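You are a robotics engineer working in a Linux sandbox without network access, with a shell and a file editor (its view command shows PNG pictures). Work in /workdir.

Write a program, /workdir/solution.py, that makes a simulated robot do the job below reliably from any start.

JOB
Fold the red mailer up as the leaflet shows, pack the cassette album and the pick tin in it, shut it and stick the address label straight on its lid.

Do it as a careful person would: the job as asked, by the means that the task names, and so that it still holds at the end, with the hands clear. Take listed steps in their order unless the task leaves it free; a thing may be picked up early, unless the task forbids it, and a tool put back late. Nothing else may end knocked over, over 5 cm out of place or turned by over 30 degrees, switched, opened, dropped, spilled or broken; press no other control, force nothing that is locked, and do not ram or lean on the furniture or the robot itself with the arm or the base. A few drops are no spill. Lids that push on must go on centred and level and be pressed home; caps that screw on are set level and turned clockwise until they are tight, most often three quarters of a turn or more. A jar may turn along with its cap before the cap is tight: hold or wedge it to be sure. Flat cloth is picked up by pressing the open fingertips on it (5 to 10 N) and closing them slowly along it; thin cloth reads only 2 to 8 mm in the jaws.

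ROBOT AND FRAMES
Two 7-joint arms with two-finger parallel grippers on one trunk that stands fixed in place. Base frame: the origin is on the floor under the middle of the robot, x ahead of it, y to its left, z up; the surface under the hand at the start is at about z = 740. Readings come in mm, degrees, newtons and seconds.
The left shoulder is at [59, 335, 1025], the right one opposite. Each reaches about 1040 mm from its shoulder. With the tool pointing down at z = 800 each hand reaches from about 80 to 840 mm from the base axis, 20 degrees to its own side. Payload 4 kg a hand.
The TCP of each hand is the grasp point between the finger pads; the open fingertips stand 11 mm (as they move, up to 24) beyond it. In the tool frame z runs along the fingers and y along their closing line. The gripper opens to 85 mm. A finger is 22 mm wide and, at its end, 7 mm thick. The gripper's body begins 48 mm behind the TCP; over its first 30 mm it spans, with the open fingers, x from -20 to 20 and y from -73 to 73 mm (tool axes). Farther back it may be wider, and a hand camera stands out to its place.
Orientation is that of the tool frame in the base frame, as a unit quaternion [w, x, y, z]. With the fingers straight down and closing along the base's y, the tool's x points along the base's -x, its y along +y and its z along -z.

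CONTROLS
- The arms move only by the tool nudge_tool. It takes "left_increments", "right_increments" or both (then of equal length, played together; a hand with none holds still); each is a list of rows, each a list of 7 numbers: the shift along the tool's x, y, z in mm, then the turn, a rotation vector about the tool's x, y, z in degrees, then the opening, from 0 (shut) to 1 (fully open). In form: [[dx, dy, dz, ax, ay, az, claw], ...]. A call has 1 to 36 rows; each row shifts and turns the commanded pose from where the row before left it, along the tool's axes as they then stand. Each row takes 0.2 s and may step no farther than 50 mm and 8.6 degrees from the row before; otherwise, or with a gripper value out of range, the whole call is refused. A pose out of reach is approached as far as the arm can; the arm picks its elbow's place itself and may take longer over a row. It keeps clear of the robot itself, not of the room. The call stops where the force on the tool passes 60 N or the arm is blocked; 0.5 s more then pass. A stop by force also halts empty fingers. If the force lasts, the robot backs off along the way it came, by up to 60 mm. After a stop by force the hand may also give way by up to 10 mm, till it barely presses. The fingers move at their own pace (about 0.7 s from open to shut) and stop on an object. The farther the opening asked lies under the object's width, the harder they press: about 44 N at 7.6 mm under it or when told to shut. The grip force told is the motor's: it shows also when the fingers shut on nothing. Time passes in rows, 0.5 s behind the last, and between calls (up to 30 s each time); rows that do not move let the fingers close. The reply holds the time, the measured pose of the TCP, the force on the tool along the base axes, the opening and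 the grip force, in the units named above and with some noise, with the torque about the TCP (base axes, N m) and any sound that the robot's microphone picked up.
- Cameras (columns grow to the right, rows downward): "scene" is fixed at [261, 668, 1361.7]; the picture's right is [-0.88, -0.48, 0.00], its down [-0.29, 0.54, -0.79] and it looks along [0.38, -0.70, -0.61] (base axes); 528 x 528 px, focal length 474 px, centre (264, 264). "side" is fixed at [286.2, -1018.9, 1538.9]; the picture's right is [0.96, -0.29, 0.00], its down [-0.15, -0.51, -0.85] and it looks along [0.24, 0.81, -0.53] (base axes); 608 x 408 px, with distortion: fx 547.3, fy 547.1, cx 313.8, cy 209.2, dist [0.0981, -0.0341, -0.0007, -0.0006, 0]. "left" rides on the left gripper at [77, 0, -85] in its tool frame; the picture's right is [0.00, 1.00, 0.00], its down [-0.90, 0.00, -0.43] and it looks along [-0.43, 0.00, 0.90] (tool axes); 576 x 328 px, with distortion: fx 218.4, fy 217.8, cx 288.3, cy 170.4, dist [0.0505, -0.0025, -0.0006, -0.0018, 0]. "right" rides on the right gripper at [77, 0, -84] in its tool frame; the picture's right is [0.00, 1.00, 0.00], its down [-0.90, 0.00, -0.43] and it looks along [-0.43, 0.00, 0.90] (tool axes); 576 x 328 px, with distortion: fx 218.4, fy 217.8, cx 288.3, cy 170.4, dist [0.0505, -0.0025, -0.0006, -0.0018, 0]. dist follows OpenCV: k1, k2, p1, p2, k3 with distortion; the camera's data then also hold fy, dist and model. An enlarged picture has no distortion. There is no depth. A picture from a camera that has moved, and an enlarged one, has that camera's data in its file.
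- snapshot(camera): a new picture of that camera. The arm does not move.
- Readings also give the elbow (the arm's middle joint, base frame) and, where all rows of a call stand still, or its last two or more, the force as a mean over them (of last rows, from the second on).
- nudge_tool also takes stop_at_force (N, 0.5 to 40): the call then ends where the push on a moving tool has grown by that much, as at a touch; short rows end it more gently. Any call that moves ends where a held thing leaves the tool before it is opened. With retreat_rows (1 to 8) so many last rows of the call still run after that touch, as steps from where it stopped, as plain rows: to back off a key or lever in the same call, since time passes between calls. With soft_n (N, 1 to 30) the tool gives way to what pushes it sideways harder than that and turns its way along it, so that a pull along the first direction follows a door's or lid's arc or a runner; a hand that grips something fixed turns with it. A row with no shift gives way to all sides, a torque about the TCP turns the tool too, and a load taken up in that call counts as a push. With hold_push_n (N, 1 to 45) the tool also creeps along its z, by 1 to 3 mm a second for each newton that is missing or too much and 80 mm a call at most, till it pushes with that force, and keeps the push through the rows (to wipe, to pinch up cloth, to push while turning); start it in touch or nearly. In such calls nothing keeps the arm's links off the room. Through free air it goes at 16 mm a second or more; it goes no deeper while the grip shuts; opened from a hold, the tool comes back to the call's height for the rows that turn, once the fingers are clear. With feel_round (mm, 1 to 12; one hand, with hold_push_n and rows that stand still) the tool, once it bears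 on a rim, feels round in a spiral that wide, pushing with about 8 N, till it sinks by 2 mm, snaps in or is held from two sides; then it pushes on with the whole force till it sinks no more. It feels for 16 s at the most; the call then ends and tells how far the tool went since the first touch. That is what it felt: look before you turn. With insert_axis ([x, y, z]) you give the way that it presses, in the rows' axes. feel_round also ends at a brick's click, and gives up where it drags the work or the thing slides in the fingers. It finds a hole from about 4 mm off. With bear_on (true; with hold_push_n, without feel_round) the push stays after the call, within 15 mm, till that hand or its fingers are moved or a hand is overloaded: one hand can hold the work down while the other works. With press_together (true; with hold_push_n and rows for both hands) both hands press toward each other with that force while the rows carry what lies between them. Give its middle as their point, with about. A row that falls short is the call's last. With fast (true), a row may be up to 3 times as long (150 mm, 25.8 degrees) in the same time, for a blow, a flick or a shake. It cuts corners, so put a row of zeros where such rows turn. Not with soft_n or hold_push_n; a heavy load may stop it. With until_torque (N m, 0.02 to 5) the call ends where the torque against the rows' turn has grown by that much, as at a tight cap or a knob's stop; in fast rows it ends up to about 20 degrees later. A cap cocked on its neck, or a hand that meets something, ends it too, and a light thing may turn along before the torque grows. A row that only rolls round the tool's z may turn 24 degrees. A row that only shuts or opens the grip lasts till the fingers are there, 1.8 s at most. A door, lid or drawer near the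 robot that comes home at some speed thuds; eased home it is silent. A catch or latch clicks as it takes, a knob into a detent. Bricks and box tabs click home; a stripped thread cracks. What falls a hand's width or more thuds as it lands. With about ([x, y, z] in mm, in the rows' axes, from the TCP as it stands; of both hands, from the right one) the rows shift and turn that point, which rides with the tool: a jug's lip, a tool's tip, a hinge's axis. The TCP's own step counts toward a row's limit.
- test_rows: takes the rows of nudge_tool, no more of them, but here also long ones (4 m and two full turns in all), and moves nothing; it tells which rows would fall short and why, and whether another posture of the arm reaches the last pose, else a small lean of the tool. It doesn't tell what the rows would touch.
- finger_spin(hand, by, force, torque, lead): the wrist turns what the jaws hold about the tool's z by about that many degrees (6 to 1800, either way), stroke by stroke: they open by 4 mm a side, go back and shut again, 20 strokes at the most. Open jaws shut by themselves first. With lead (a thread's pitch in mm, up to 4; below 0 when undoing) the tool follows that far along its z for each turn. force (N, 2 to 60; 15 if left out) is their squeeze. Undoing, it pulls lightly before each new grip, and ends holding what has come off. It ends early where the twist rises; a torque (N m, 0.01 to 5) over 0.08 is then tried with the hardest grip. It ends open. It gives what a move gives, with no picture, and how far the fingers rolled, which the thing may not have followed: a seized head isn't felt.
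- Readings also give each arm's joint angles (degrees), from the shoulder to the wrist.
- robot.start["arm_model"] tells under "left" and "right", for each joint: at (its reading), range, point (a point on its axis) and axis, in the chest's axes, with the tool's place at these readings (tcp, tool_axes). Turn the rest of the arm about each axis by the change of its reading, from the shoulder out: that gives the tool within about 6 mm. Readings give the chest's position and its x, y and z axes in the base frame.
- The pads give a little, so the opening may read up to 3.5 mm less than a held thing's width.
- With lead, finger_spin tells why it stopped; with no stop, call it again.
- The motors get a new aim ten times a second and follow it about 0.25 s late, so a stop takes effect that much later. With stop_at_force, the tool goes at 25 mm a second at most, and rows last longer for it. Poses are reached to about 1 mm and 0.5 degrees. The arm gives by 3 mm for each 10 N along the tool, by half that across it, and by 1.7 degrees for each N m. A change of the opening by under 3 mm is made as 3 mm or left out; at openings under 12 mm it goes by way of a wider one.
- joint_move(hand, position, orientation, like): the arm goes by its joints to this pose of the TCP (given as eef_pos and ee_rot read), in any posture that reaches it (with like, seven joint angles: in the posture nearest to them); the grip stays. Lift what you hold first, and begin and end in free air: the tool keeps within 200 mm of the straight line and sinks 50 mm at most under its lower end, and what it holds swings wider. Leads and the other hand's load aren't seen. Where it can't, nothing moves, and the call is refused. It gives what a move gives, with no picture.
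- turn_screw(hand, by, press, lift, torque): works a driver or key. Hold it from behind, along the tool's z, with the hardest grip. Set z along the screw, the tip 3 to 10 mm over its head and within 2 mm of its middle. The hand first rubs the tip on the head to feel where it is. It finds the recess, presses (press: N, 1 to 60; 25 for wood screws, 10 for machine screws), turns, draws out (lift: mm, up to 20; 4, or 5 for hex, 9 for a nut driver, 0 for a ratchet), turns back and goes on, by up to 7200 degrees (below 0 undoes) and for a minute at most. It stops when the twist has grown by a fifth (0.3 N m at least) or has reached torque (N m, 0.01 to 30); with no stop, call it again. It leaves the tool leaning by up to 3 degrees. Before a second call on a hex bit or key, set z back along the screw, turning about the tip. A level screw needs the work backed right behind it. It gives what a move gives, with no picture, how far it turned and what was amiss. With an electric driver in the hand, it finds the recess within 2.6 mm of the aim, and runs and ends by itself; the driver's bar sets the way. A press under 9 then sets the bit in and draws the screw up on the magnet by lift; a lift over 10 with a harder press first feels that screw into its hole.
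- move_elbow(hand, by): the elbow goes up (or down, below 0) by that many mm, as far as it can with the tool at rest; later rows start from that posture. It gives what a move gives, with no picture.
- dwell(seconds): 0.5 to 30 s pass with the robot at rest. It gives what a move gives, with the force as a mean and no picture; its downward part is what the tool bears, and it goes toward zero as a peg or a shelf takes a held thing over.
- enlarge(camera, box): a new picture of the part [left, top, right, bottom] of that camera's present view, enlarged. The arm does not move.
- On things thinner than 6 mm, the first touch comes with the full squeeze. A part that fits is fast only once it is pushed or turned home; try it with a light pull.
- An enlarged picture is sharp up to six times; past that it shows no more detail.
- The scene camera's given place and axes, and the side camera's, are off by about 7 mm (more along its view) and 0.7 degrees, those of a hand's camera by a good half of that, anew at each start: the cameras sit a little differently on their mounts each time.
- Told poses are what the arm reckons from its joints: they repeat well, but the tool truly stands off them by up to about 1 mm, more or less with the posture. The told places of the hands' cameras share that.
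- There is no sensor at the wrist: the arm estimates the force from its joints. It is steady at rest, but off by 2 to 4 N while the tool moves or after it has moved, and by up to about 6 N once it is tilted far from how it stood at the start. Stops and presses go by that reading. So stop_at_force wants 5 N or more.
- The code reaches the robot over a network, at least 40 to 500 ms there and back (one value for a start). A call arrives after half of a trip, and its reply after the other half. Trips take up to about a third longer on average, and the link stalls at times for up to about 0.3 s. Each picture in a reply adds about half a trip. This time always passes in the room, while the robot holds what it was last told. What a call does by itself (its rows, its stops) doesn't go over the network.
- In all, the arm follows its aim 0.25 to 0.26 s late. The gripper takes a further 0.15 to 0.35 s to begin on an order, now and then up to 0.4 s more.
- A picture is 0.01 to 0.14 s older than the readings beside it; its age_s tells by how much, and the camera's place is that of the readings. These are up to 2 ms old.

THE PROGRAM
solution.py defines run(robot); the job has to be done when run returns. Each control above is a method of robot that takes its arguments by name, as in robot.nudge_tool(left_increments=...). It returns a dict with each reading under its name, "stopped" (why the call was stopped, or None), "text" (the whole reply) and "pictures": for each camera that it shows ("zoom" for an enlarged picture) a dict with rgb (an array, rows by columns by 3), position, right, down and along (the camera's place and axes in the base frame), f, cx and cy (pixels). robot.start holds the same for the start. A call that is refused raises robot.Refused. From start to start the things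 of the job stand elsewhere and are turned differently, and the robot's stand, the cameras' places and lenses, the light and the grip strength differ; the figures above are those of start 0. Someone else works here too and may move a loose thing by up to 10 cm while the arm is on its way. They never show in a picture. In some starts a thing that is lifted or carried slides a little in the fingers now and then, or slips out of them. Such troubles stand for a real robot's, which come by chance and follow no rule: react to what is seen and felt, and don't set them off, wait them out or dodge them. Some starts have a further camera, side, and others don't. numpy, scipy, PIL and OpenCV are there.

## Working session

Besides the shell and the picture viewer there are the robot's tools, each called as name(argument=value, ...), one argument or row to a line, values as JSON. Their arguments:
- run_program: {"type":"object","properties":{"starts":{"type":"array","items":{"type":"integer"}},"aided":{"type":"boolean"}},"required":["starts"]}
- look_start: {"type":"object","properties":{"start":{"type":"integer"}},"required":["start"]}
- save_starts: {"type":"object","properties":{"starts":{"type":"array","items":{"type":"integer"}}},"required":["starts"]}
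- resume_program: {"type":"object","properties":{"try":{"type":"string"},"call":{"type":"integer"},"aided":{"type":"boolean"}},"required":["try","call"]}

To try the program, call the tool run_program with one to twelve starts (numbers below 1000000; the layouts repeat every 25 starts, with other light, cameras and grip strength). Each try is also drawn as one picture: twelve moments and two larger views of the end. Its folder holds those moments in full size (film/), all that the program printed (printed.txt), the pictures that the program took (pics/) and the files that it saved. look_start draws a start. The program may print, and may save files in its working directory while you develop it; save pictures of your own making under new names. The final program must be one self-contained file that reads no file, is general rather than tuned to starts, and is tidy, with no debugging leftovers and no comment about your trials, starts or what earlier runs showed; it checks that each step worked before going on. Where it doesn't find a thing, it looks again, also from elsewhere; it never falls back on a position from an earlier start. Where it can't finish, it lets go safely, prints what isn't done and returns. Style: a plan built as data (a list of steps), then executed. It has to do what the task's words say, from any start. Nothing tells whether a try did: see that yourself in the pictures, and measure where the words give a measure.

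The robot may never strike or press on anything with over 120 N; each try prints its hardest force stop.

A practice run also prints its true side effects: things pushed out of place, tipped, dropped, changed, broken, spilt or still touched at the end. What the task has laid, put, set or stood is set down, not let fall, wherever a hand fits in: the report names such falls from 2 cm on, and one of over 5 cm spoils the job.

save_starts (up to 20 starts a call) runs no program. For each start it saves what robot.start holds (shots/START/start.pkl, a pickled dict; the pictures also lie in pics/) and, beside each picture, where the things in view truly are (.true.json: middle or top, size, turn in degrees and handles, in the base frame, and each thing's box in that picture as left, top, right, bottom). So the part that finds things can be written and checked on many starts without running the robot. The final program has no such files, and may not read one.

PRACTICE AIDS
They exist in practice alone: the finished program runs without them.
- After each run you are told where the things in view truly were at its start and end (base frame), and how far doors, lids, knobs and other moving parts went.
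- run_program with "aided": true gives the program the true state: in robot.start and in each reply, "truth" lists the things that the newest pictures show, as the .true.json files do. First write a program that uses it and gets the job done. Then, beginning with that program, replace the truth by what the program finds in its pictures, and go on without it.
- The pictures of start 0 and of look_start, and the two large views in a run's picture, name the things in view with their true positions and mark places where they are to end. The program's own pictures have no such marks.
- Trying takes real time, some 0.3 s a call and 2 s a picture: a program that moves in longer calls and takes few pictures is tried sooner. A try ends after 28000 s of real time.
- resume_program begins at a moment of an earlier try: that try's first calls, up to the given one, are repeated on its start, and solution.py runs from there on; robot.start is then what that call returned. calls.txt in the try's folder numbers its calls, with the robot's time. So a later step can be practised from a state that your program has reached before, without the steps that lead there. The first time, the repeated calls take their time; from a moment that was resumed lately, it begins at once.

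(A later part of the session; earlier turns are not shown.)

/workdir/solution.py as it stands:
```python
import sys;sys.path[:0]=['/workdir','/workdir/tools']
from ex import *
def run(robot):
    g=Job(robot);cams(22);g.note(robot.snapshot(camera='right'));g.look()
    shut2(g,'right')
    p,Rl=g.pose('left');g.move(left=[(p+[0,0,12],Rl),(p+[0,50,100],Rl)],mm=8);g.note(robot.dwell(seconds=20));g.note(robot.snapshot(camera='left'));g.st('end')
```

```bash
cd /workdir; ls; ls runs | tail -5; wc -l lib.py ex.py solution.py; cat lib.py
```

```text
__pycache__
ex.py
lib.py
pics
runs
shots
solution.py
start0
tools
view
047_start22
048_start22
049_start22
050_start22
051_start22
  137 lib.py
  297 ex.py
    6 solution.py
  440 total
import numpy as np, json, time, re
from scipy.spatial.transform import Rotation as Rot
np.set_printoptions(precision=1,suppress=True,linewidth=150)
def unit(v):
    v=np.asarray(v,float);return v/np.linalg.norm(v)
def quat(R):
    x,y,z,w=Rot.from_matrix(R).as_quat(); return [float(w),float(x),float(y),float(z)]
def mat(q): return Rot.from_quat([q[1],q[2],q[3],q[0]]).as_matrix()
def rot(axis,deg): return Rot.from_rotvec(unit(axis)*np.radians(deg)).as_matrix()
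def aim(z,x):
    z=unit(z);x=unit(np.asarray(x,float)-z*np.dot(x,z));return np.column_stack([x,np.cross(z,x),z])
X,Y,Z=np.eye(3)
DOWN=aim(-Z,-X)
def tiplen(gap):
    return 11+np.sqrt(57.5**2-(gap/2-5.6)**2)-44.0
class Rig:
    def __init__(s,robot):
        s.robot=robot;s.T={};s.said={};s.cmd={};s.g={};s.note(robot.start);s.sync()
        for h in('left','right'): s.g[h]=min(1,s.r[h+'_finger_gap']/85)
    def note(s,r):
        if 'left_eef_pos' in r: s.r=r
        s.fresh=[]
        for t in r.get('truth',[]) or []: s.T[t['name']]=t;s.fresh.append(t['name'])
        return r
    def pose(s,h): return np.array(s.r[h+'_eef_pos']),mat(s.r[h+'_ee_rot'])
    def sync(s,*hs):
        for h in hs or('left','right'): s.cmd[h]=s.pose(h)
    def say(s,tag=''):
        r=s.r
        print(f"[{r['time_s']}] {tag} stop={r['stopped']}")
        for h in('left','right'):
            p,R=s.pose(h)
            if h in s.said and np.abs(s.said[h]-p).max()<.35 and 'still' not in tag: continue
            s.said[h]=p
            print('   ',h[0],p,'err',p-s.cmd[h][0],'ang %.1f'%np.degrees(Rot.from_matrix(R.T@s.cmd[h][1]).magnitude()),'F',np.array(r[h+'_ft_force']),'gap',r[h+'_finger_gap'],'q',np.array(r[h+'_joint angles']).round().astype(int))
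        extra=[l for l in r['text'].split('\n') if not l.startswith(('left_','right_','chest','time_s','left joints','right joints'))]
        if extra: print('    TEXT',extra)
    def angles(s,tag=''):
        sh=lambda n:''.join(w[0] for w in n.replace('red mailer ','').split()).upper()
        m=s.T['red mailer']
        print('    ',tag,m['centre'],m['yaw']+90,m['tilt'],' '.join(f"{k}={v}" for k,v in sorted((sh(n),s.T[n]['now']) for n in s.fresh if 'now' in s.T[n])))
    def jump(s,h,p,R,like=None):
        kw={} if like is None else {'like':list(like)}
        s.note(s.robot.joint_move(hand=h,position=[float(v) for v in p],orientation=quat(R),**kw))
        s.cmd[h]=(np.array(p,float),R)
    def steps(s,cur,goals,mm,deg):
        """poses of all rows from cur through the goals, the hands in step"""
        out=[]
        for goal in goals:
            rv={h:Rot.from_matrix(cur[h][1].T@goal[h][1]).as_rotvec() for h in goal}
            k=max(1,*(int(np.ceil(max(np.linalg.norm(goal[h][0]-cur[h][0])/mm,np.degrees(np.linalg.norm(rv[h]))/deg)-1e-6)) for h in goal))
            for t in np.arange(1,k+1)/k:
                out.append({h:(cur[h][0]+(goal[h][0]-cur[h][0])*t,cur[h][1]@Rot.from_rotvec(rv[h]*t).as_matrix(),cur[h][2]+(goal[h][2]-cur[h][2])*t) for h in goal})
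            cur=goal
        return out
    def move(s,left=None,right=None,mm=30,deg=7,**kw):
        paths={'left':left or [],'right':right or []}
        now=lambda:{h:(*s.cmd[h],s.g[h]) for h in paths}
        goal=now();goals=[]
        for i in range(max(map(len,paths.values()))):
            goal=dict(goal)
            for h,w in paths.items():
                if i<len(w):
                    p,R,g=(list(w[i])+[None]*3)[:3];p0,R0,g0=goal[h]
                    goal[h]=(p0 if p is None else np.asarray(p,float),R0 if R is None else R,g0 if g is None else g/85)
            goals.append(goal)
        todo=s.steps(now(),goals,mm,deg);hs=[h for h in paths if paths[h]]
        for _ in range(20):
            part=todo[:36];rows={}
            for h in hs:
                ps=[now()[h]]+[t[h] for t in part]
                rows[h+'_increments']=[[*map(float,a[1].T@(b[0]-a[0])),*map(float,np.degrees(Rot.from_matrix(a[1].T@b[1]).as_rotvec())),float(b[2])] for a,b in zip(ps,ps[1:])]
            r=s.note(s.robot.nudge_tool(**rows,**kw))
            if r['stopped']:
                n=int(re.search(r'row (\d+)',r['stopped']).group(1)) if 'row' in r['stopped'] else 1
                s.sync()
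                for h in hs: s.g[h]=part[n-1][h][2]
                if 'left the tool' not in r['stopped']: print('STOP',r['stopped']);return r
                hs=list(paths);todo=s.steps(now(),todo[n-1:n],min(mm,8),deg)+todo[n:]
            else:
                for h in paths: s.cmd[h]=part[-1][h][:2];s.g[h]=part[-1][h][2]
                if 'hold_push_n' in kw: s.sync(*hs)
                todo=todo[36:]
                if not todo: break
        return r
    def zoom(s,cam,P,half=200):
        p=s.robot.start['pictures'][cam] if cam in s.robot.start.get('pictures',{}) else CAMS[cam]
        d=np.asarray(P,float)-p['position'];z=d@p['along']
        u=p['cx']+p['f']*(d@p['right'])/z;v=p['cy']+p['f']*(d@p['down'])/z;w=p['f']*half/z
        H,W=(528,528) if cam=='scene' else (408,608)
        return s.note(s.robot.enlarge(camera=cam,box=[int(max(0,u-w)),int(max(0,v-w)),int(min(W,u+w)),int(min(H,v+w))]))
CAMS={}
def at(tip,R,gap=0,side=0):
    """TCP pose that puts the fingertip at tip"""
    return (np.asarray(tip,float)-R[:,2]*tiplen(gap)-R[:,1]*side*gap/2,R,gap)
import pickle
def cams(start):
    d=pickle.load(open(f'/workdir/shots/{start}/start.pkl','rb'));CAMS.update(d['pictures'])
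def lean(az,tilt,roll=0):
    """tool pointing toward azimuth az, tilted from straight down; roll 0: camera on top"""
    d=rot(Z,az)@X
    z=-Z*np.cos(np.radians(tilt))+d*np.sin(np.radians(tilt))
    x=Z*np.sin(np.radians(tilt))+d*np.cos(np.radians(tilt))
    return aim(z,x)@rot(Z,roll)
def frame(g):
    m=g.T['red mailer'];c=np.array([*m['centre'][:2],740.]);yaw=m['yaw']+90
    return c,rot(Z,yaw)
SIDE={'left':1,'right':-1}
def hand(h,out=0,fwd=0,cam=0):
    """cam: 0 toward robot, 90 inward, 180 away"""
    s=SIDE[h]
    return rot(Y,-fwd)@rot(X,-s*out)@rot(Z,s*cam)@DOWN
TIP=np.array([[a*11,b*7,0] for a in(1,-1) for b in(1,-1)]+[[a*8,b*13,-6.5] for a in(1,-1) for b in(1,-1)],float)
def touch(R,p,n):
    n=unit(n);return np.asarray(p,float)-n*max(TIP@R.T@n)
def cs(a): return np.cos(np.radians(a)),np.sin(np.radians(a))
class Job(Rig):
    def look(s):
        s.c,s.M=frame(s)
    def P(s,tip,R,gap=0,side=0):
        return at(s.c+s.M@np.asarray(tip,float),s.M@R,gap,side)
    def go(s,h,pts,R=None,**kw):
        return s.move(**{h:[s.P(p,R) if R is not None else s.P(*p) for p in pts]},**kw)
    def hop(s,h,tip,R,like=None):
        s.jump(h,*s.P(tip,R)[:2],like=like)
    def tip(s,h):
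        p,R=s.pose(h);return s.M.T@(p+R[:,2]*tiplen(s.r[h+'_finger_gap'])-s.c)
    def st(s,tag,h=None,only=None):
        sh=lambda n:''.join(w[0] for w in n.replace('red mailer ','').split()).upper()
        m=s.T['red mailer'];r=s.r
        a=' '.join(f"{k}={v:.0f}" for k,v in sorted((sh(n),s.T[n]['now']) for n in s.fresh if 'now' in s.T[n] and abs(s.T[n]['now'])>.5))
        t=''
        for k in ([h] if isinstance(h,str) else h or []):
            t+=f" {k[0]}{s.tip(k)} F{np.array(r[k+'_ft_force'])} e{np.linalg.norm(s.pose(k)[0]-s.cmd[k][0]):.0f}"
        snd=[l for l in r['text'].split('\n') if 'sound' in l.lower() or 'click' in l.lower() or 'short' in l.lower()]
        print(f"{r['time_s']:.0f} {tag} box{np.array(m['centre']).astype(int).tolist()} {m['yaw']+90:.0f} {m['tilt']} | {a} |{t}",r['stopped'] or '',snd or '')
    def q(s,h): print('   q',h,np.array(s.r[h+'_joint angles']).round().astype(int).tolist())
```

```bash
cd /workdir; cat ex.py; echo ------; cat solution.py
```

```text
import sys;sys.path[:0]=['/workdir','/workdir/tools']
from lib import *
import geo
EDGE=[-20]
def rocked(al,p,R=np.eye(3)):
    Q=rot(Y,-al);e=np.array([EDGE[0],0,0.]);return e+Q@(p-e),Q@R
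def fork(al,th,lid,w,gap,out=0):
    R,t=geo.frames(dict(BW=th,L=lid,LLW=w))['LLW']
    return (*rocked(al,R@[170,92+out,1.5]+t,R@aim(-Y,X)),gap)
def face(name,uv,**ang):
    R,t=geo.frames(ang)[name];return R@[*uv,0]+t,R[:,2]
def poke(R,name,uv,**ang):
    p,n=face(name,uv,**ang);return (touch(R,p,n),R)
def pin(g,h,uv,R,depth=10):
    g.go(h,[touch(R,[*uv,15],-Z)],R);g.go(h,[touch(R,[*uv,3-depth],-Z)],R,mm=4)

import ik
def begin(g,h,path):
    """joint move to the first pose of a path, in a posture that suits the whole path"""
    ps=[g.P(*p) for p in path]
    sc,q,q1=ik.best(h,ps,np.array(g.r[h+'_joint angles']))
    g.jump(h,*ps[0][:2],like=[float(v) for v in q]);print('   posture',h,round(sc),q.round().astype(int).tolist(),np.array(g.r[h+'_joint angles']).round().astype(int).tolist())
def drag(g,to,yaw=0,u=5,v=40,depth=8):
    RL,RR=hand('left',32),hand('right',32);zp=touch(RL,[0,0,3],-Z)[2]
    g.look()
    g.move(left=[g.P([u,v,15],RL)],right=[g.P([u,-v,15],RR)])
    g.move(left=[g.P([u,v,zp-depth],RL)],right=[g.P([u,-v,zp-depth],RR)],mm=4)
    g.c=np.array([*to,740.]);g.M=rot(Z,yaw)
    g.move(left=[g.P([u,v,zp-depth],RL)],right=[g.P([u,-v,zp-depth],RR)],mm=4,deg=1);g.st('drag')
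    g.move(left=[g.P([u,v,15],RL)],right=[g.P([u,-v,15],RR)],mm=5);g.look()
ONE=np.array([[0,0,0],[0,7,0],[0,13,-6.5]],float)
def roll(h,o,ridge,u,out,gap=None,az=0,r=30):
    s=SIDE[h];n=h[0].upper()
    R=rot(Z,s*az)@hand(h,out)
    inward=-s*R[:,1]
    ang={n+'OW':o,n+'WT':ridge*.52,n+'IW':ridge*.48}
    pts=ONE*[1,-s,1]@R.T
    if o+ridge<90-out:
        p=face(n+'IW',(u,s*196),**ang)[0]+R[:,2]*20-inward*13
    else:
        p,nn=face(n+'IW',(u,s*(146+r)),**ang);p=p-nn*max(pts@nn)
    if gap is None:
        w,nw=face(n+'OW',(u,s*120),**ang);gap=(p-w)@nw/(inward@nw)
    return (p-inward*gap/2,R,gap)

def txt(g,h='right'): print('   ',g.r[h+'_finger_gap'],g.r[h+'_finger_force'],[l for l in g.r['text'].split('\n') if not l.startswith(('left','right','chest','time'))])
def clamp(g,h='left',du=0):
    s=SIDE[h];RS=hand(h,62,0,90);tp=np.array([54,s*72,3+11*np.sin(np.radians(62))])
    path=[(tp+[6,s*100,60],RS,60),(tp+[6,s*85,6],RS,60),(tp+[6,0,6],RS,60)]+[(tp+[du+(6-du)*a/60,0,5],RS,a) for a in(45,35,25,15,8,0,0,0)]+[(tp+[du,0,-7],RS,0)]
    begin(g,h,path)
    g.go(h,path[:1]*3);g.go(h,path[1:3],mm=15);g.go(h,path[3:],mm=4);g.st('clamp',h);g.look()
def ears(g,h,fw=84,bw=90,top=162,hold=10):
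    s=SIDE[h];n=h[0].upper();RE=hand(h,40)
    fe=lambda a:poke(RE,n+'FE',(-70,s*117),**{'FW':fw,n+'FE':a})
    be=lambda a:poke(RE,n+'BE',(70,s*117),**{'BW':bw,n+'BE':a})
    begin(g,h,[([-100,s*140,80],RE,0),fe(-30),fe(140),be(-30),be(140)])
    g.go(h,[([-100,s*125,30],RE,0)])
    g.go(h,[fe(a) for a in np.linspace(-30,top,17)],mm=10);g.st('ear',h)
    g.note(g.robot.dwell(seconds=hold))
    g.go(h,[fe(a) for a in range(130,49,-20)]+[([-30,s*165,30],RE),([95,s*165,30],RE)])
    g.go(h,[be(a) for a in np.linspace(-30,top,17)],mm=10);g.st('ear',h)
    g.note(g.robot.dwell(seconds=hold))
    g.go(h,[be(a) for a in range(130,49,-20)]+[([20,s*170,80],RE)]);g.st('off',h)
def nudge(g,h):
    s=SIDE[h];RR=hand(h,0,25)
    wall=lambda a:poke(RR,'FW',(-54-35,s*30),FW=a)
    g.go(h,[([-100,s*120,110],RR,0),([-100,s*40,90],RR),wall(55)])
    g.go(h,[wall(a) for a in(70,80,90,94)],mm=5)
    g.go(h,[wall(55),([-100,s*40,90],RR),([-80,s*180,110],hand(h,20),40)]);g.st('fw',h)

def front(g):
    RL=hand('left',35);RR=hand('right',0,25)
    def wall(a):
        if a>=65: return poke(RR,'FW',(-54-35,-18),FW=a)
        return (face('FW',(-104,-18),FW=a)[0]+RR@[11,0,18],RR)
    path=[([-125,-18,90],RR),([-125,-18,-22],RR)]+[wall(a) for a in range(0,161,10)]
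    begin(g,'right',path)
    pin(g,'left',(15,20),RL,14);g.look()
    g.go('right',path[1:2]);g.go('right',path[2:],mm=8);g.st('top',['left','right'])
    g.note(g.robot.dwell(seconds=25))
    g.go('right',[wall(a) for a in range(130,49,-20)]+[([-110,-40,90],RR)]);g.st('off')
    g.go('left',[[15,22,20],[15,90,120]],RL);g.look()
def back(g,top=38):
    EDGE[0]=484-g.c[0]
    def rock(a,u=-45,tilt=None,dz=0):
        R=hand('right',0,a+3 if tilt is None else tilt);return (rocked(a,np.array([u,0,3.]))[0]-11*R[:,0]+[0,0,dz],R)
    lead=lambda th,gap:fork(0,th,-8*min(1,th/45),np.interp(th,[45,140],[15,-8]),gap)
    p,R,_=fork(top,0,0,15,60,60)
    begin(g,'left',[(p+[0,0,40],R,60),fork(top,0,0,15,60)]+[lead(a,6) for a in range(45,156,10)])
    g.go('right',[rock(0,dz=80),rock(0,dz=5)])
    g.go('right',[rock(a) for a in np.linspace(0,top,6)],mm=3,deg=3);g.st('rock','right')
    g.go('left',[fork(top,0,0,15,60,60),fork(top,0,0,15,60)],mm=15)
    g.go('left',[fork(top,0,0,15,a) for a in(45,30,15,8,2,2,2)]);g.st('fork','left');txt(g,'left')
    p,R=rock(top);g.go('right',[(p-R[:,2]*15,R),rock(top,2,top,12),rock(top,2,top,1)],mm=10)
    A=np.linspace(0,1,9)
    g.move(left=[g.P(*fork(top*(1-a),50*a,-8*a,15,6)) for a in A],right=[g.P(*rock(top*(1-a),2,top-8*a)) for a in A]+[g.P(*rock(0,2,top-8,-12))],mm=4,deg=4)
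    g.st('pin',['left','right']);g.look()
    g.go('left',[lead(a,6) for a in range(55,111,5)],mm=15,deg=5)
    g.go('left',[lead(110,1)]*4);g.st('110',['left','right'])
    p,R=rock(0,2,top-8);RB=hand('right',20,-20)
    g.go('right',[(p+[0,0,4],R),(p+[-20,0,70],R),([-30,-190,110],hand('right',20,10)),([90,-190,110],RB),([90,-20,110],RB)])
    g.go('left',[lead(a,1) for a in range(115,141,5)],mm=15,deg=5);g.st('140','left')
    wall=lambda a:poke(RB,'BW',(54+38,-10),BW=a)
    g.go('right',[wall(100),wall(120)])
    g.move(right=[g.P(*wall(a)) for a in(132,140,150,160)],left=[g.P(*lead(a,gp)) for a,gp in((140,1),(146,6),(150,8),(153,8))],mm=4,deg=3);g.st('top',['left','right'])
    g.zoom('side',g.c+[0,0,40],170)
    g.note(g.robot.dwell(seconds=25))
    g.move(right=[g.P(*wall(a)) for a in(150,140,140,140,140)],left=[g.P(*lead(a,gp)) for a,gp in((150,8),(144,6),(144,1),(144,1),(144,1))],mm=4,deg=3)
    g.go('right',[wall(110),([90,-20,110],RB),([90,-200,110],RB)])
    g.go('left',[lead(a,1) for a in range(135,89,-5)],mm=15,deg=5)
    g.go('left',[fork(0,88,-4,0,a) for a in(6,15,30,40)]+[fork(0,88,-4,0,40,70)]);g.st('off');g.look()
def unclamp(g,h='left'):
    s=SIDE[h];RS=hand(h,62,0,90);tp=np.array([54,s*72,3+11*np.sin(np.radians(62))])
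    p,R=g.pose(h);g.move(**{h:[(p+[0,0,5],R,a) for a in(0,10,20,30,30)]})
    g.go(h,[(tp+[0,0,8],RS,30),(tp+[0,s*85,8],RS,30),(tp+[0,s*110,80],RS,30)],mm=15);g.st('unclamp',h)
def holdwall(g,h,u=-10,z=25):
    s=SIDE[h];R=hand(h)
    g.go(h,[([u,s*85.2,80],R,30)]*2+[([u,s*85.2,z],R,30)],mm=15)
    g.go(h,[([u,s*85.2,z],R,a) for a in(20,14,8,0,0,0)]+[([u,s*85.2,z-4],R,0)]);g.st('hold',h);txt(g,h)
def side(g,h,edge=484):
    s=SIDE[h];u=-10
    u0=edge-g.c[0]-20
    A=[roll(h,a,.92*a,u0+(u-u0)*np.clip((a-15)/40,0,1),38,40,15*(1-np.clip((a-15)/40,0,1))) for a in range(0,66,5)]
    B=[roll(h,o,rd,u,out,gp,r=34) for o,rd,out,gp in((72,70,38,44),(80,80,38,44),(87,90,38,44))]
    C=[roll(h,o,rd,u,out,gp,r=34) for o,rd,out,gp in((88,105,32,None),(88,120,24,None),(88,135,16,None),(89,150,9,None))]
    R=hand(h);W=lambda gap,z,o=90:([u,s*(o-max(gap,9.5)/2),z],R,gap)
    D=[W(30,20),W(33,12),W(33,6)]
    p,R0,gp=A[0]
    pre=[(p+[-10,s*45,110],R0,gp),(p+[-10,s*45,-5],R0,gp),(p+[0,0,-5],R0,gp)]
    begin(g,h,pre+A+B+C+D)
    g.go(h,pre)
    g.go(h,A[:7],mm=8);g.st('30',h);g.go(h,A[7:],mm=8);g.st('65',h)
    g.go(h,B,mm=5,deg=3);g.st('B',h)
    g.go(h,C,mm=5,deg=3);g.st('C',h)
    g.go(h,D,mm=3,deg=3);g.st('D',h)
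    g.go(h,[W(a,6) for a in(28,24,20,16,12,7,3,0,0,0)]);g.st('pinch',h);txt(g,h)
    g.go(h,[W(14,6),W(20,6),W(24,6,93),W(24,70,93)]+[([u,s*82,70],R,0)]*3);g.st('out',h)
    g.go(h,[([u,s*82,56],R,0),([u,s*82,40],R,0)],mm=3);g.st('press',h)
    g.go(h,[([u,s*82,100],R,0)]);g.st('done',h)
def W(tip,R,gap): return at(tip,R,gap)
def beginw(g,h,ps):
    sc,q,q1=ik.best(h,ps,np.array(g.r[h+'_joint angles']))
    g.jump(h,*ps[0][:2],like=[float(v) for v in q]);print('   posture',h,round(sc),q.round().astype(int).tolist())
def thing(g,n):
    t=g.T[n];print('   ',n,t['centre'],t['yaw'],t['tilt'],t['size']);return np.array(t['centre']),t['yaw']
def pack(g,name,w,zin,zg=3):
    h='left';c,yaw=thing(g,name)
    yaw=(yaw+180)%180   # long axis toward +y
    R0=rot(Z,yaw-180)@DOWN; R1=g.M@rot(Z,-90)@DOWN
    p=W([*c[:2],740+zg],R0,w)[0]
    q=g.P([0,0,zin+zg],rot(Z,-90)@DOWN,w)[0]
    hi=lambda p,z:np.array([*p[:2],z])
    beginw(g,h,[(hi(p,900),R0),(p,R0),(hi(q,840),R1),(q,R1)])
    g.move(left=[(hi(p,900),R0,85)]*2+[(p+[0,0,30],R0,85)]);g.move(left=[(p,R0,85)],mm=8)
    g.move(left=[(p,R0,a) for a in(w+6,w,w-4,w-8,w-8,w-8)]);txt(g,h)
    via=g.P([-20,200,80],rot(Z,-90)@DOWN,w)[0]
    g.move(left=[(p+[0,0,10],R0),(hi(p,via[2]),R0),(via,R1),(hi(q,via[2]),R1)],mm=15);thing(g,name);g.st('over',h)
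    g.move(left=[(q+[0,0,10],R1)],mm=8);g.move(left=[(q,R1)],mm=3);thing(g,name);g.st('in',h)
    g.move(left=[(q,R1,w+a) for a in(0,5,5,5)]+[(q+[0,0,50],R1),(q+[-10,0,130],R1)],mm=12);thing(g,name);g.st('out',h)
def lidpose(a,p,R=np.eye(3),bw=85,name='L',**k):
    Q,t=geo.frames(dict(BW=bw,L=a,**k))[name];return Q@np.asarray(p,float)+t,Q@R
def tophold(g,h,a0=-15,v=0,a1=0):
    s=SIDE[h]
    Rl=aim(-X,s*Y)   # in the flat blank: pointing along -u, camera outward
    P=lambda a,u,gap:(*lidpose(a,[u,v,1.5],Rl),gap)
    R=hand(h,0,0,-90)
    p=lidpose(a0,[195,v,1.5])[0]
    path=[([p[0]+10,v+s*100,250],R,85),([p[0]+10,v,230],R,85),(p+[10,0,12],R,85),P(a1,195,70),P(a1,195,0)]
    begin(g,h,path)
    g.go(h,path[1:4],mm=15);g.go(h,[P(a1,195,a) for a in(55,40,25,12,0,0,0)]);g.st('tophold',h);txt(g,h)
def wing(g,h,top=165,hold=5):
    s=SIDE[h];n=h[0].upper()+'LW'
    R=hand(h,55,15)
    def w(a):
        Q,t=geo.frames({'BW':85,'L':0,n:a})[n]
        return (touch(R,Q@[165,s*107,0]+t,Q[:,2]),R,0)
    path=[([90,s*200,160],R,0)]+[w(a) for a in np.linspace(-30,top,16)]
    begin(g,h,path)
    g.go(h,path[:1]*3+path[1:],mm=10);g.note(g.robot.snapshot(camera=h));g.st('wing',h)
    g.note(g.robot.dwell(seconds=hold))
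    g.go(h,[w(a) for a in range(140,49,-20)]+[([10,s*200,160],R)]);g.note(g.robot.snapshot(camera=h));g.st('off',h)
def topoff(g,h):
    p,R=g.pose(h);s=SIDE[h]
    g.move(**{h:[(p,R,a) for a in(10,25,40)]+[(p+[0,0,90],R,40),(p+[-30,s*220,90],R,40)]})
LU=58.5  # lid plane when upright
def lidhold(g,h):
    s=SIDE[h];R=hand(h,68,0,90)
    path=[([85,s*200,190],R,85),([85,s*150,135],R,85),([85,s*56,100],R,85),([LU+15,s*56,100],R,40),([LU,s*56,100],R,12)]
    begin(g,h,path+[([10,s*120,110],R,45)])
    g.go(h,path[:1]*3+path[1:3],mm=15);g.go(h,path[3:]+[([LU,s*56,100],R,0)]*4,mm=5);g.st('lidhold',h);txt(g,h)
def wingpath(h,gap=44):
    s=SIDE[h];R=hand(h,68,0,90);out=[]
    for a in np.linspace(-25,130,14):
        c,n=cs(a);r=30
        p=np.array([LU-r*n+1.5*c,s*(77+r*c+1.5*n),103])
        off=np.interp(a,[60,100],[9,0])   # contact passes from the finger's back to its pad edge
        out.append((p+[off+gap/2,s*4*n,0],R,gap))
    return out,R
def wing2(g,h,hold=3,start=True):
    s=SIDE[h];path,R=wingpath(h)
    pre=[(path[0][0]+[0,s*90,80],R,44),(path[0][0]+[0,s*40,16],R,44)]
    if start: begin(g,h,pre+path);g.go(h,pre[:1]*3)
    g.go(h,pre[1:]+path,mm=8);g.note(g.robot.snapshot(camera=h));g.st('wing',h)
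    g.go(h,[([LU+4-a/2,s*48,100],R,a) for a in(32,24,16,8)]+[([LU-1.5,s*48,100],R,0)]*3,mm=5);g.note(g.robot.snapshot(camera=h));g.st('flat',h);txt(g,h)
def lidoff(g,h,gap=44):
    s=SIDE[h];R=hand(h,68,0,90)
    g.go(h,[([LU+4-a/2,s*48,100],R,a) for a in(12,24,36,gap)]+[([LU+4-gap/2,s*140,135],R,gap)],mm=8)
def flap(g,h,top=165,hold=5):
    s=SIDE[h];R=hand(h,35,15)
    def w(a):
        Q,t=geo.frames({'BW':90,'TF':a})['TF']
        return (touch(R,Q@[209+33,s*10,0]+t+[LU-54,0,0],Q[:,2]),R,0)
    path=[([110,s*140,200],R,0)]+[w(a) for a in np.linspace(-30,top,16)]
    g.go(h,[([20,s*170,170],R,0)]+path[:2]);g.go(h,path[2:],mm=10);g.note(g.robot.snapshot(camera=h));g.st('flap',h)
    g.note(g.robot.dwell(seconds=hold))
    g.go(h,[w(a) for a in range(140,49,-20)]+[([0,s*150,220],R)]);g.note(g.robot.snapshot(camera=h));g.st('off',h)
def lidgrip(h,a,gap,out=0):
    s=SIDE[h];Q=rot(Y,a);e=np.array([LU,0,52.5]);R=hand(h,68,0,90)
    return (e+Q@(np.array([0,s*32,96.])-R[:,2]*out),Q@R,gap)
def lidhold(g,h):
    path=[lidgrip(h,33,70,130),lidgrip(h,33,70)]+[lidgrip(h,a,gp) for a,gp in((30,50),(22,30),(12,16),(0,8))]
    begin(g,h,path+[([10,SIDE[h]*120,110],hand(h,68,0,90),45)])
    g.go(h,path[:1]*3+path[1:2],mm=15);g.go(h,path[2:]+[lidgrip(h,0,0)]*4,mm=6,deg=4);g.st('lidhold',h);txt(g,h)
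def ridge(g,h,u=-15,depth=10):
    s=SIDE[h];R=hand(h,15,0,90)
    p=np.array([u,s*92,54-1.5])
    begin(g,h,[(p+[0,s*60,100],R,0),(p,R,0)])
    g.go(h,[(p+[0,s*60,100],R,0)]*2+[(p+[0,0,15],R,0)]);g.go(h,[(p-[0,0,depth],R,0)],mm=4);g.st('ridge',h)
def flap2(g,h,hold=15,gap=44,v=5):
    s=SIDE[h];R=hand(h,25,0,90);path=[];zf=156.5
    for a in np.linspace(-25,130,14):
        c,n=cs(a);r=33
        off=np.interp(a,[60,100],[9,0])
        path.append(([LU-r*n+1.5*c+off+gap/2,s*v,zf+r*c+1.5*n+4.6*n],R,gap))
    g.go(h,[([LU+60,s*150,200],R,gap),(np.array(path[0][0])+[0,s*20,30],R,gap)]+path[:1]);g.go(h,path[1:],mm=8);g.st('flap',h)
    g.go(h,[([LU+4-a/2,s*v,124],R,a) for a in(32,24,16,8)]+[([LU-1.5,s*v,124],R,0)]*3,mm=5);g.note(g.robot.snapshot(camera=h));g.st('flat',h);txt(g,h)
    g.note(g.robot.dwell(seconds=hold))
    g.go(h,[([LU+4-a/2,s*v,124],R,a) for a in(12,24,36,gap)]+[([LU+4-gap/2,s*(v+30),190],R,gap),([LU+4-gap/2,s*150,200],R,gap)],mm=8);g.note(g.robot.snapshot(camera=h));g.st('off',h)
def wing3(g,h,top=155,hold=5,start=True):
    s=SIDE[h];R=hand(h,68,0,90)@rot(Z,0);n=h[0].upper()+'LW'
    R=rot(Z,s*20)@R
    def w(a):
        Q,t=geo.frames({'BW':90,n:a})[n]
        return (touch(R,Q@[158,s*107,0]+t+[LU-54,0,0],Q[:,2]),R,0)
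    path=[(w(-30)[0]+[0,s*90,70],R,0)]+[w(a) for a in np.linspace(-30,top,16)]
    if start: begin(g,h,path+[([LU,s*48,100],hand(h,68,0,90),0)])
    g.go(h,path[:1]*4+path[1:],mm=10);g.note(g.robot.snapshot(camera=h));g.st('wing',h)
    g.note(g.robot.dwell(seconds=hold))
    g.go(h,[w(a) for a in range(130,49,-20)]+[([25,s*125,115],R)]);g.st('off',h)
def wingflat(g,h):
    s=SIDE[h];R=hand(h,68,0,90)
    P=lambda sv,gap:([LU+5-gap/2,s*sv,100+(sv-48)*.2],R,gap)
    g.go(h,[P(110,34)]*3+[P(80,34),P(52,34)],mm=8);g.st('in',h)
    g.go(h,[P(48,a) for a in(28,22,16,8)]+[([LU-1.5,s*48,100],R,0)]*3,mm=5);g.st('flat',h);txt(g,h)
def shut(g,h):
    s=SIDE[h];R=hand(h,20,0);RG=hand(h,20,28)
    def lid(a,r=75):
        Q,t=geo.frames({'BW':91,'L':a})['L'];return (touch(R,Q@[105+r,s*15,0]+t,Q[:,2]),R,0)
    def guide(a,th,r):
        Q,t=geo.frames({'BW':86,'L':a,'TF':th})['TF'];return (touch(RG,Q@[209+r,s*25,0]+t,Q[:,2]),RG,0)
    def S(t): g.note(g.robot.snapshot(camera=h));g.st(t,h)
    g.go(h,[([110,s*140,190],R,0),([110,s*15,170],R),lid(-30)])
    g.go(h,[lid(a) for a in range(-15,61,5)],mm=10);S('60')
    g.go(h,[lid(40),lid(25),([0,s*20,175],R,0),([-50,s*25,165],RG,0)],mm=15);S('up')
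    g.go(h,[guide(40,45,30),guide(42,75,30)],mm=6);S('touch')
    g.go(h,[guide(46,90,28),guide(52,102,26),guide(60,106,24)],mm=3);S('60')
    g.go(h,[guide(68,106,20),guide(76,103,17)],mm=3);S('76')
    g.go(h,[(guide(76,103,17)[0]+[-12,0,0],RG),([-75,s*25,110],RG)],mm=4);S('free')
    g.go(h,[([-30,s*15,110],R),lid(65,85)]);g.go(h,[lid(a,85) for a in(75,85,92,95)],mm=3);S('home')
    g.note(g.robot.dwell(seconds=10))
    g.go(h,[lid(70,85),([0,s*100,150],R,0)],mm=6);S('off')
def astride(h,phi,th,r=26,gap=None,v=10,side=15):
    s=SIDE[h];ln=max(0,45-phi) if phi>15 else 30
    H=np.array([np.interp(phi,[70,95],[53,57]),52.5])
    d=lambda a:np.array([-np.cos(np.radians(a)),np.sin(np.radians(a))])
    C=H+104*d(phi);c=np.array(cs(ln));n=d(phi+90)
    P1=C+r*d(phi-th)+1.5*d(phi-th+90)
    g0=max((1.5+(C-P1)@n)/(c@n),(C-P1)@c+2)
    P2=P1+g0*c;gap=gap or g0
    R=rot(Y,-ln)@hand(h,side,0,90);m=P2-c*gap/2
    return (np.array([m[0],-s*v,m[1]])-rot(Y,-ln)@(-Z)*11*np.sin(np.radians(side)),R,gap)
def shut2(g,h):
    s=SIDE[h]
    def S(t): g.note(g.robot.snapshot(camera=h));g.st(t,h);txt(g,h)
    A=lambda *a,**k:astride(h,*a,**k)
    p,R,_=A(95,90,30)
    pre=[(p+[4,s*120,70],R,40),(p+[4,0,45],R,40),(p+[4,0,0],R,40)]
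    begin(g,h,pre+[A(45,106),A(17,104)])
    g.go(h,pre[:1]*2+pre[1:2]);g.go(h,pre[2:]+[A(93,102,29)],mm=6);S('fold')
    g.go(h,[A(a,106) for a in range(85,44,-5)],mm=5);S('45')
    g.go(h,[A(a,107) for a in range(40,24,-5)],mm=4);S('25')
    g.go(h,[A(21,107),A(17,104)],mm=3);S('17')
    g.go(h,[A(17,104,gap=a) for a in(42,50,58,64)]);S('open')
    g.go(h,[A(a,104,gap=64) for a in(10,4,0,-4)],mm=3);S('home')
    g.note(g.robot.dwell(seconds=10))
    p,R,_=A(17,104,gap=64)
    g.go(h,[A(17,104,gap=64),(p+[0,s*50,80],R,64)],mm=6);S('off')
------
import sys;sys.path[:0]=['/workdir','/workdir/tools']
from ex import *
def run(robot):
    g=Job(robot);cams(22);g.note(robot.snapshot(camera='right'));g.look()
    shut2(g,'right')
    p,Rl=g.pose('left');g.move(left=[(p+[0,0,12],Rl),(p+[0,50,100],Rl)],mm=8);g.note(robot.dwell(seconds=20));g.note(robot.snapshot(camera='left'));g.st('end')
```

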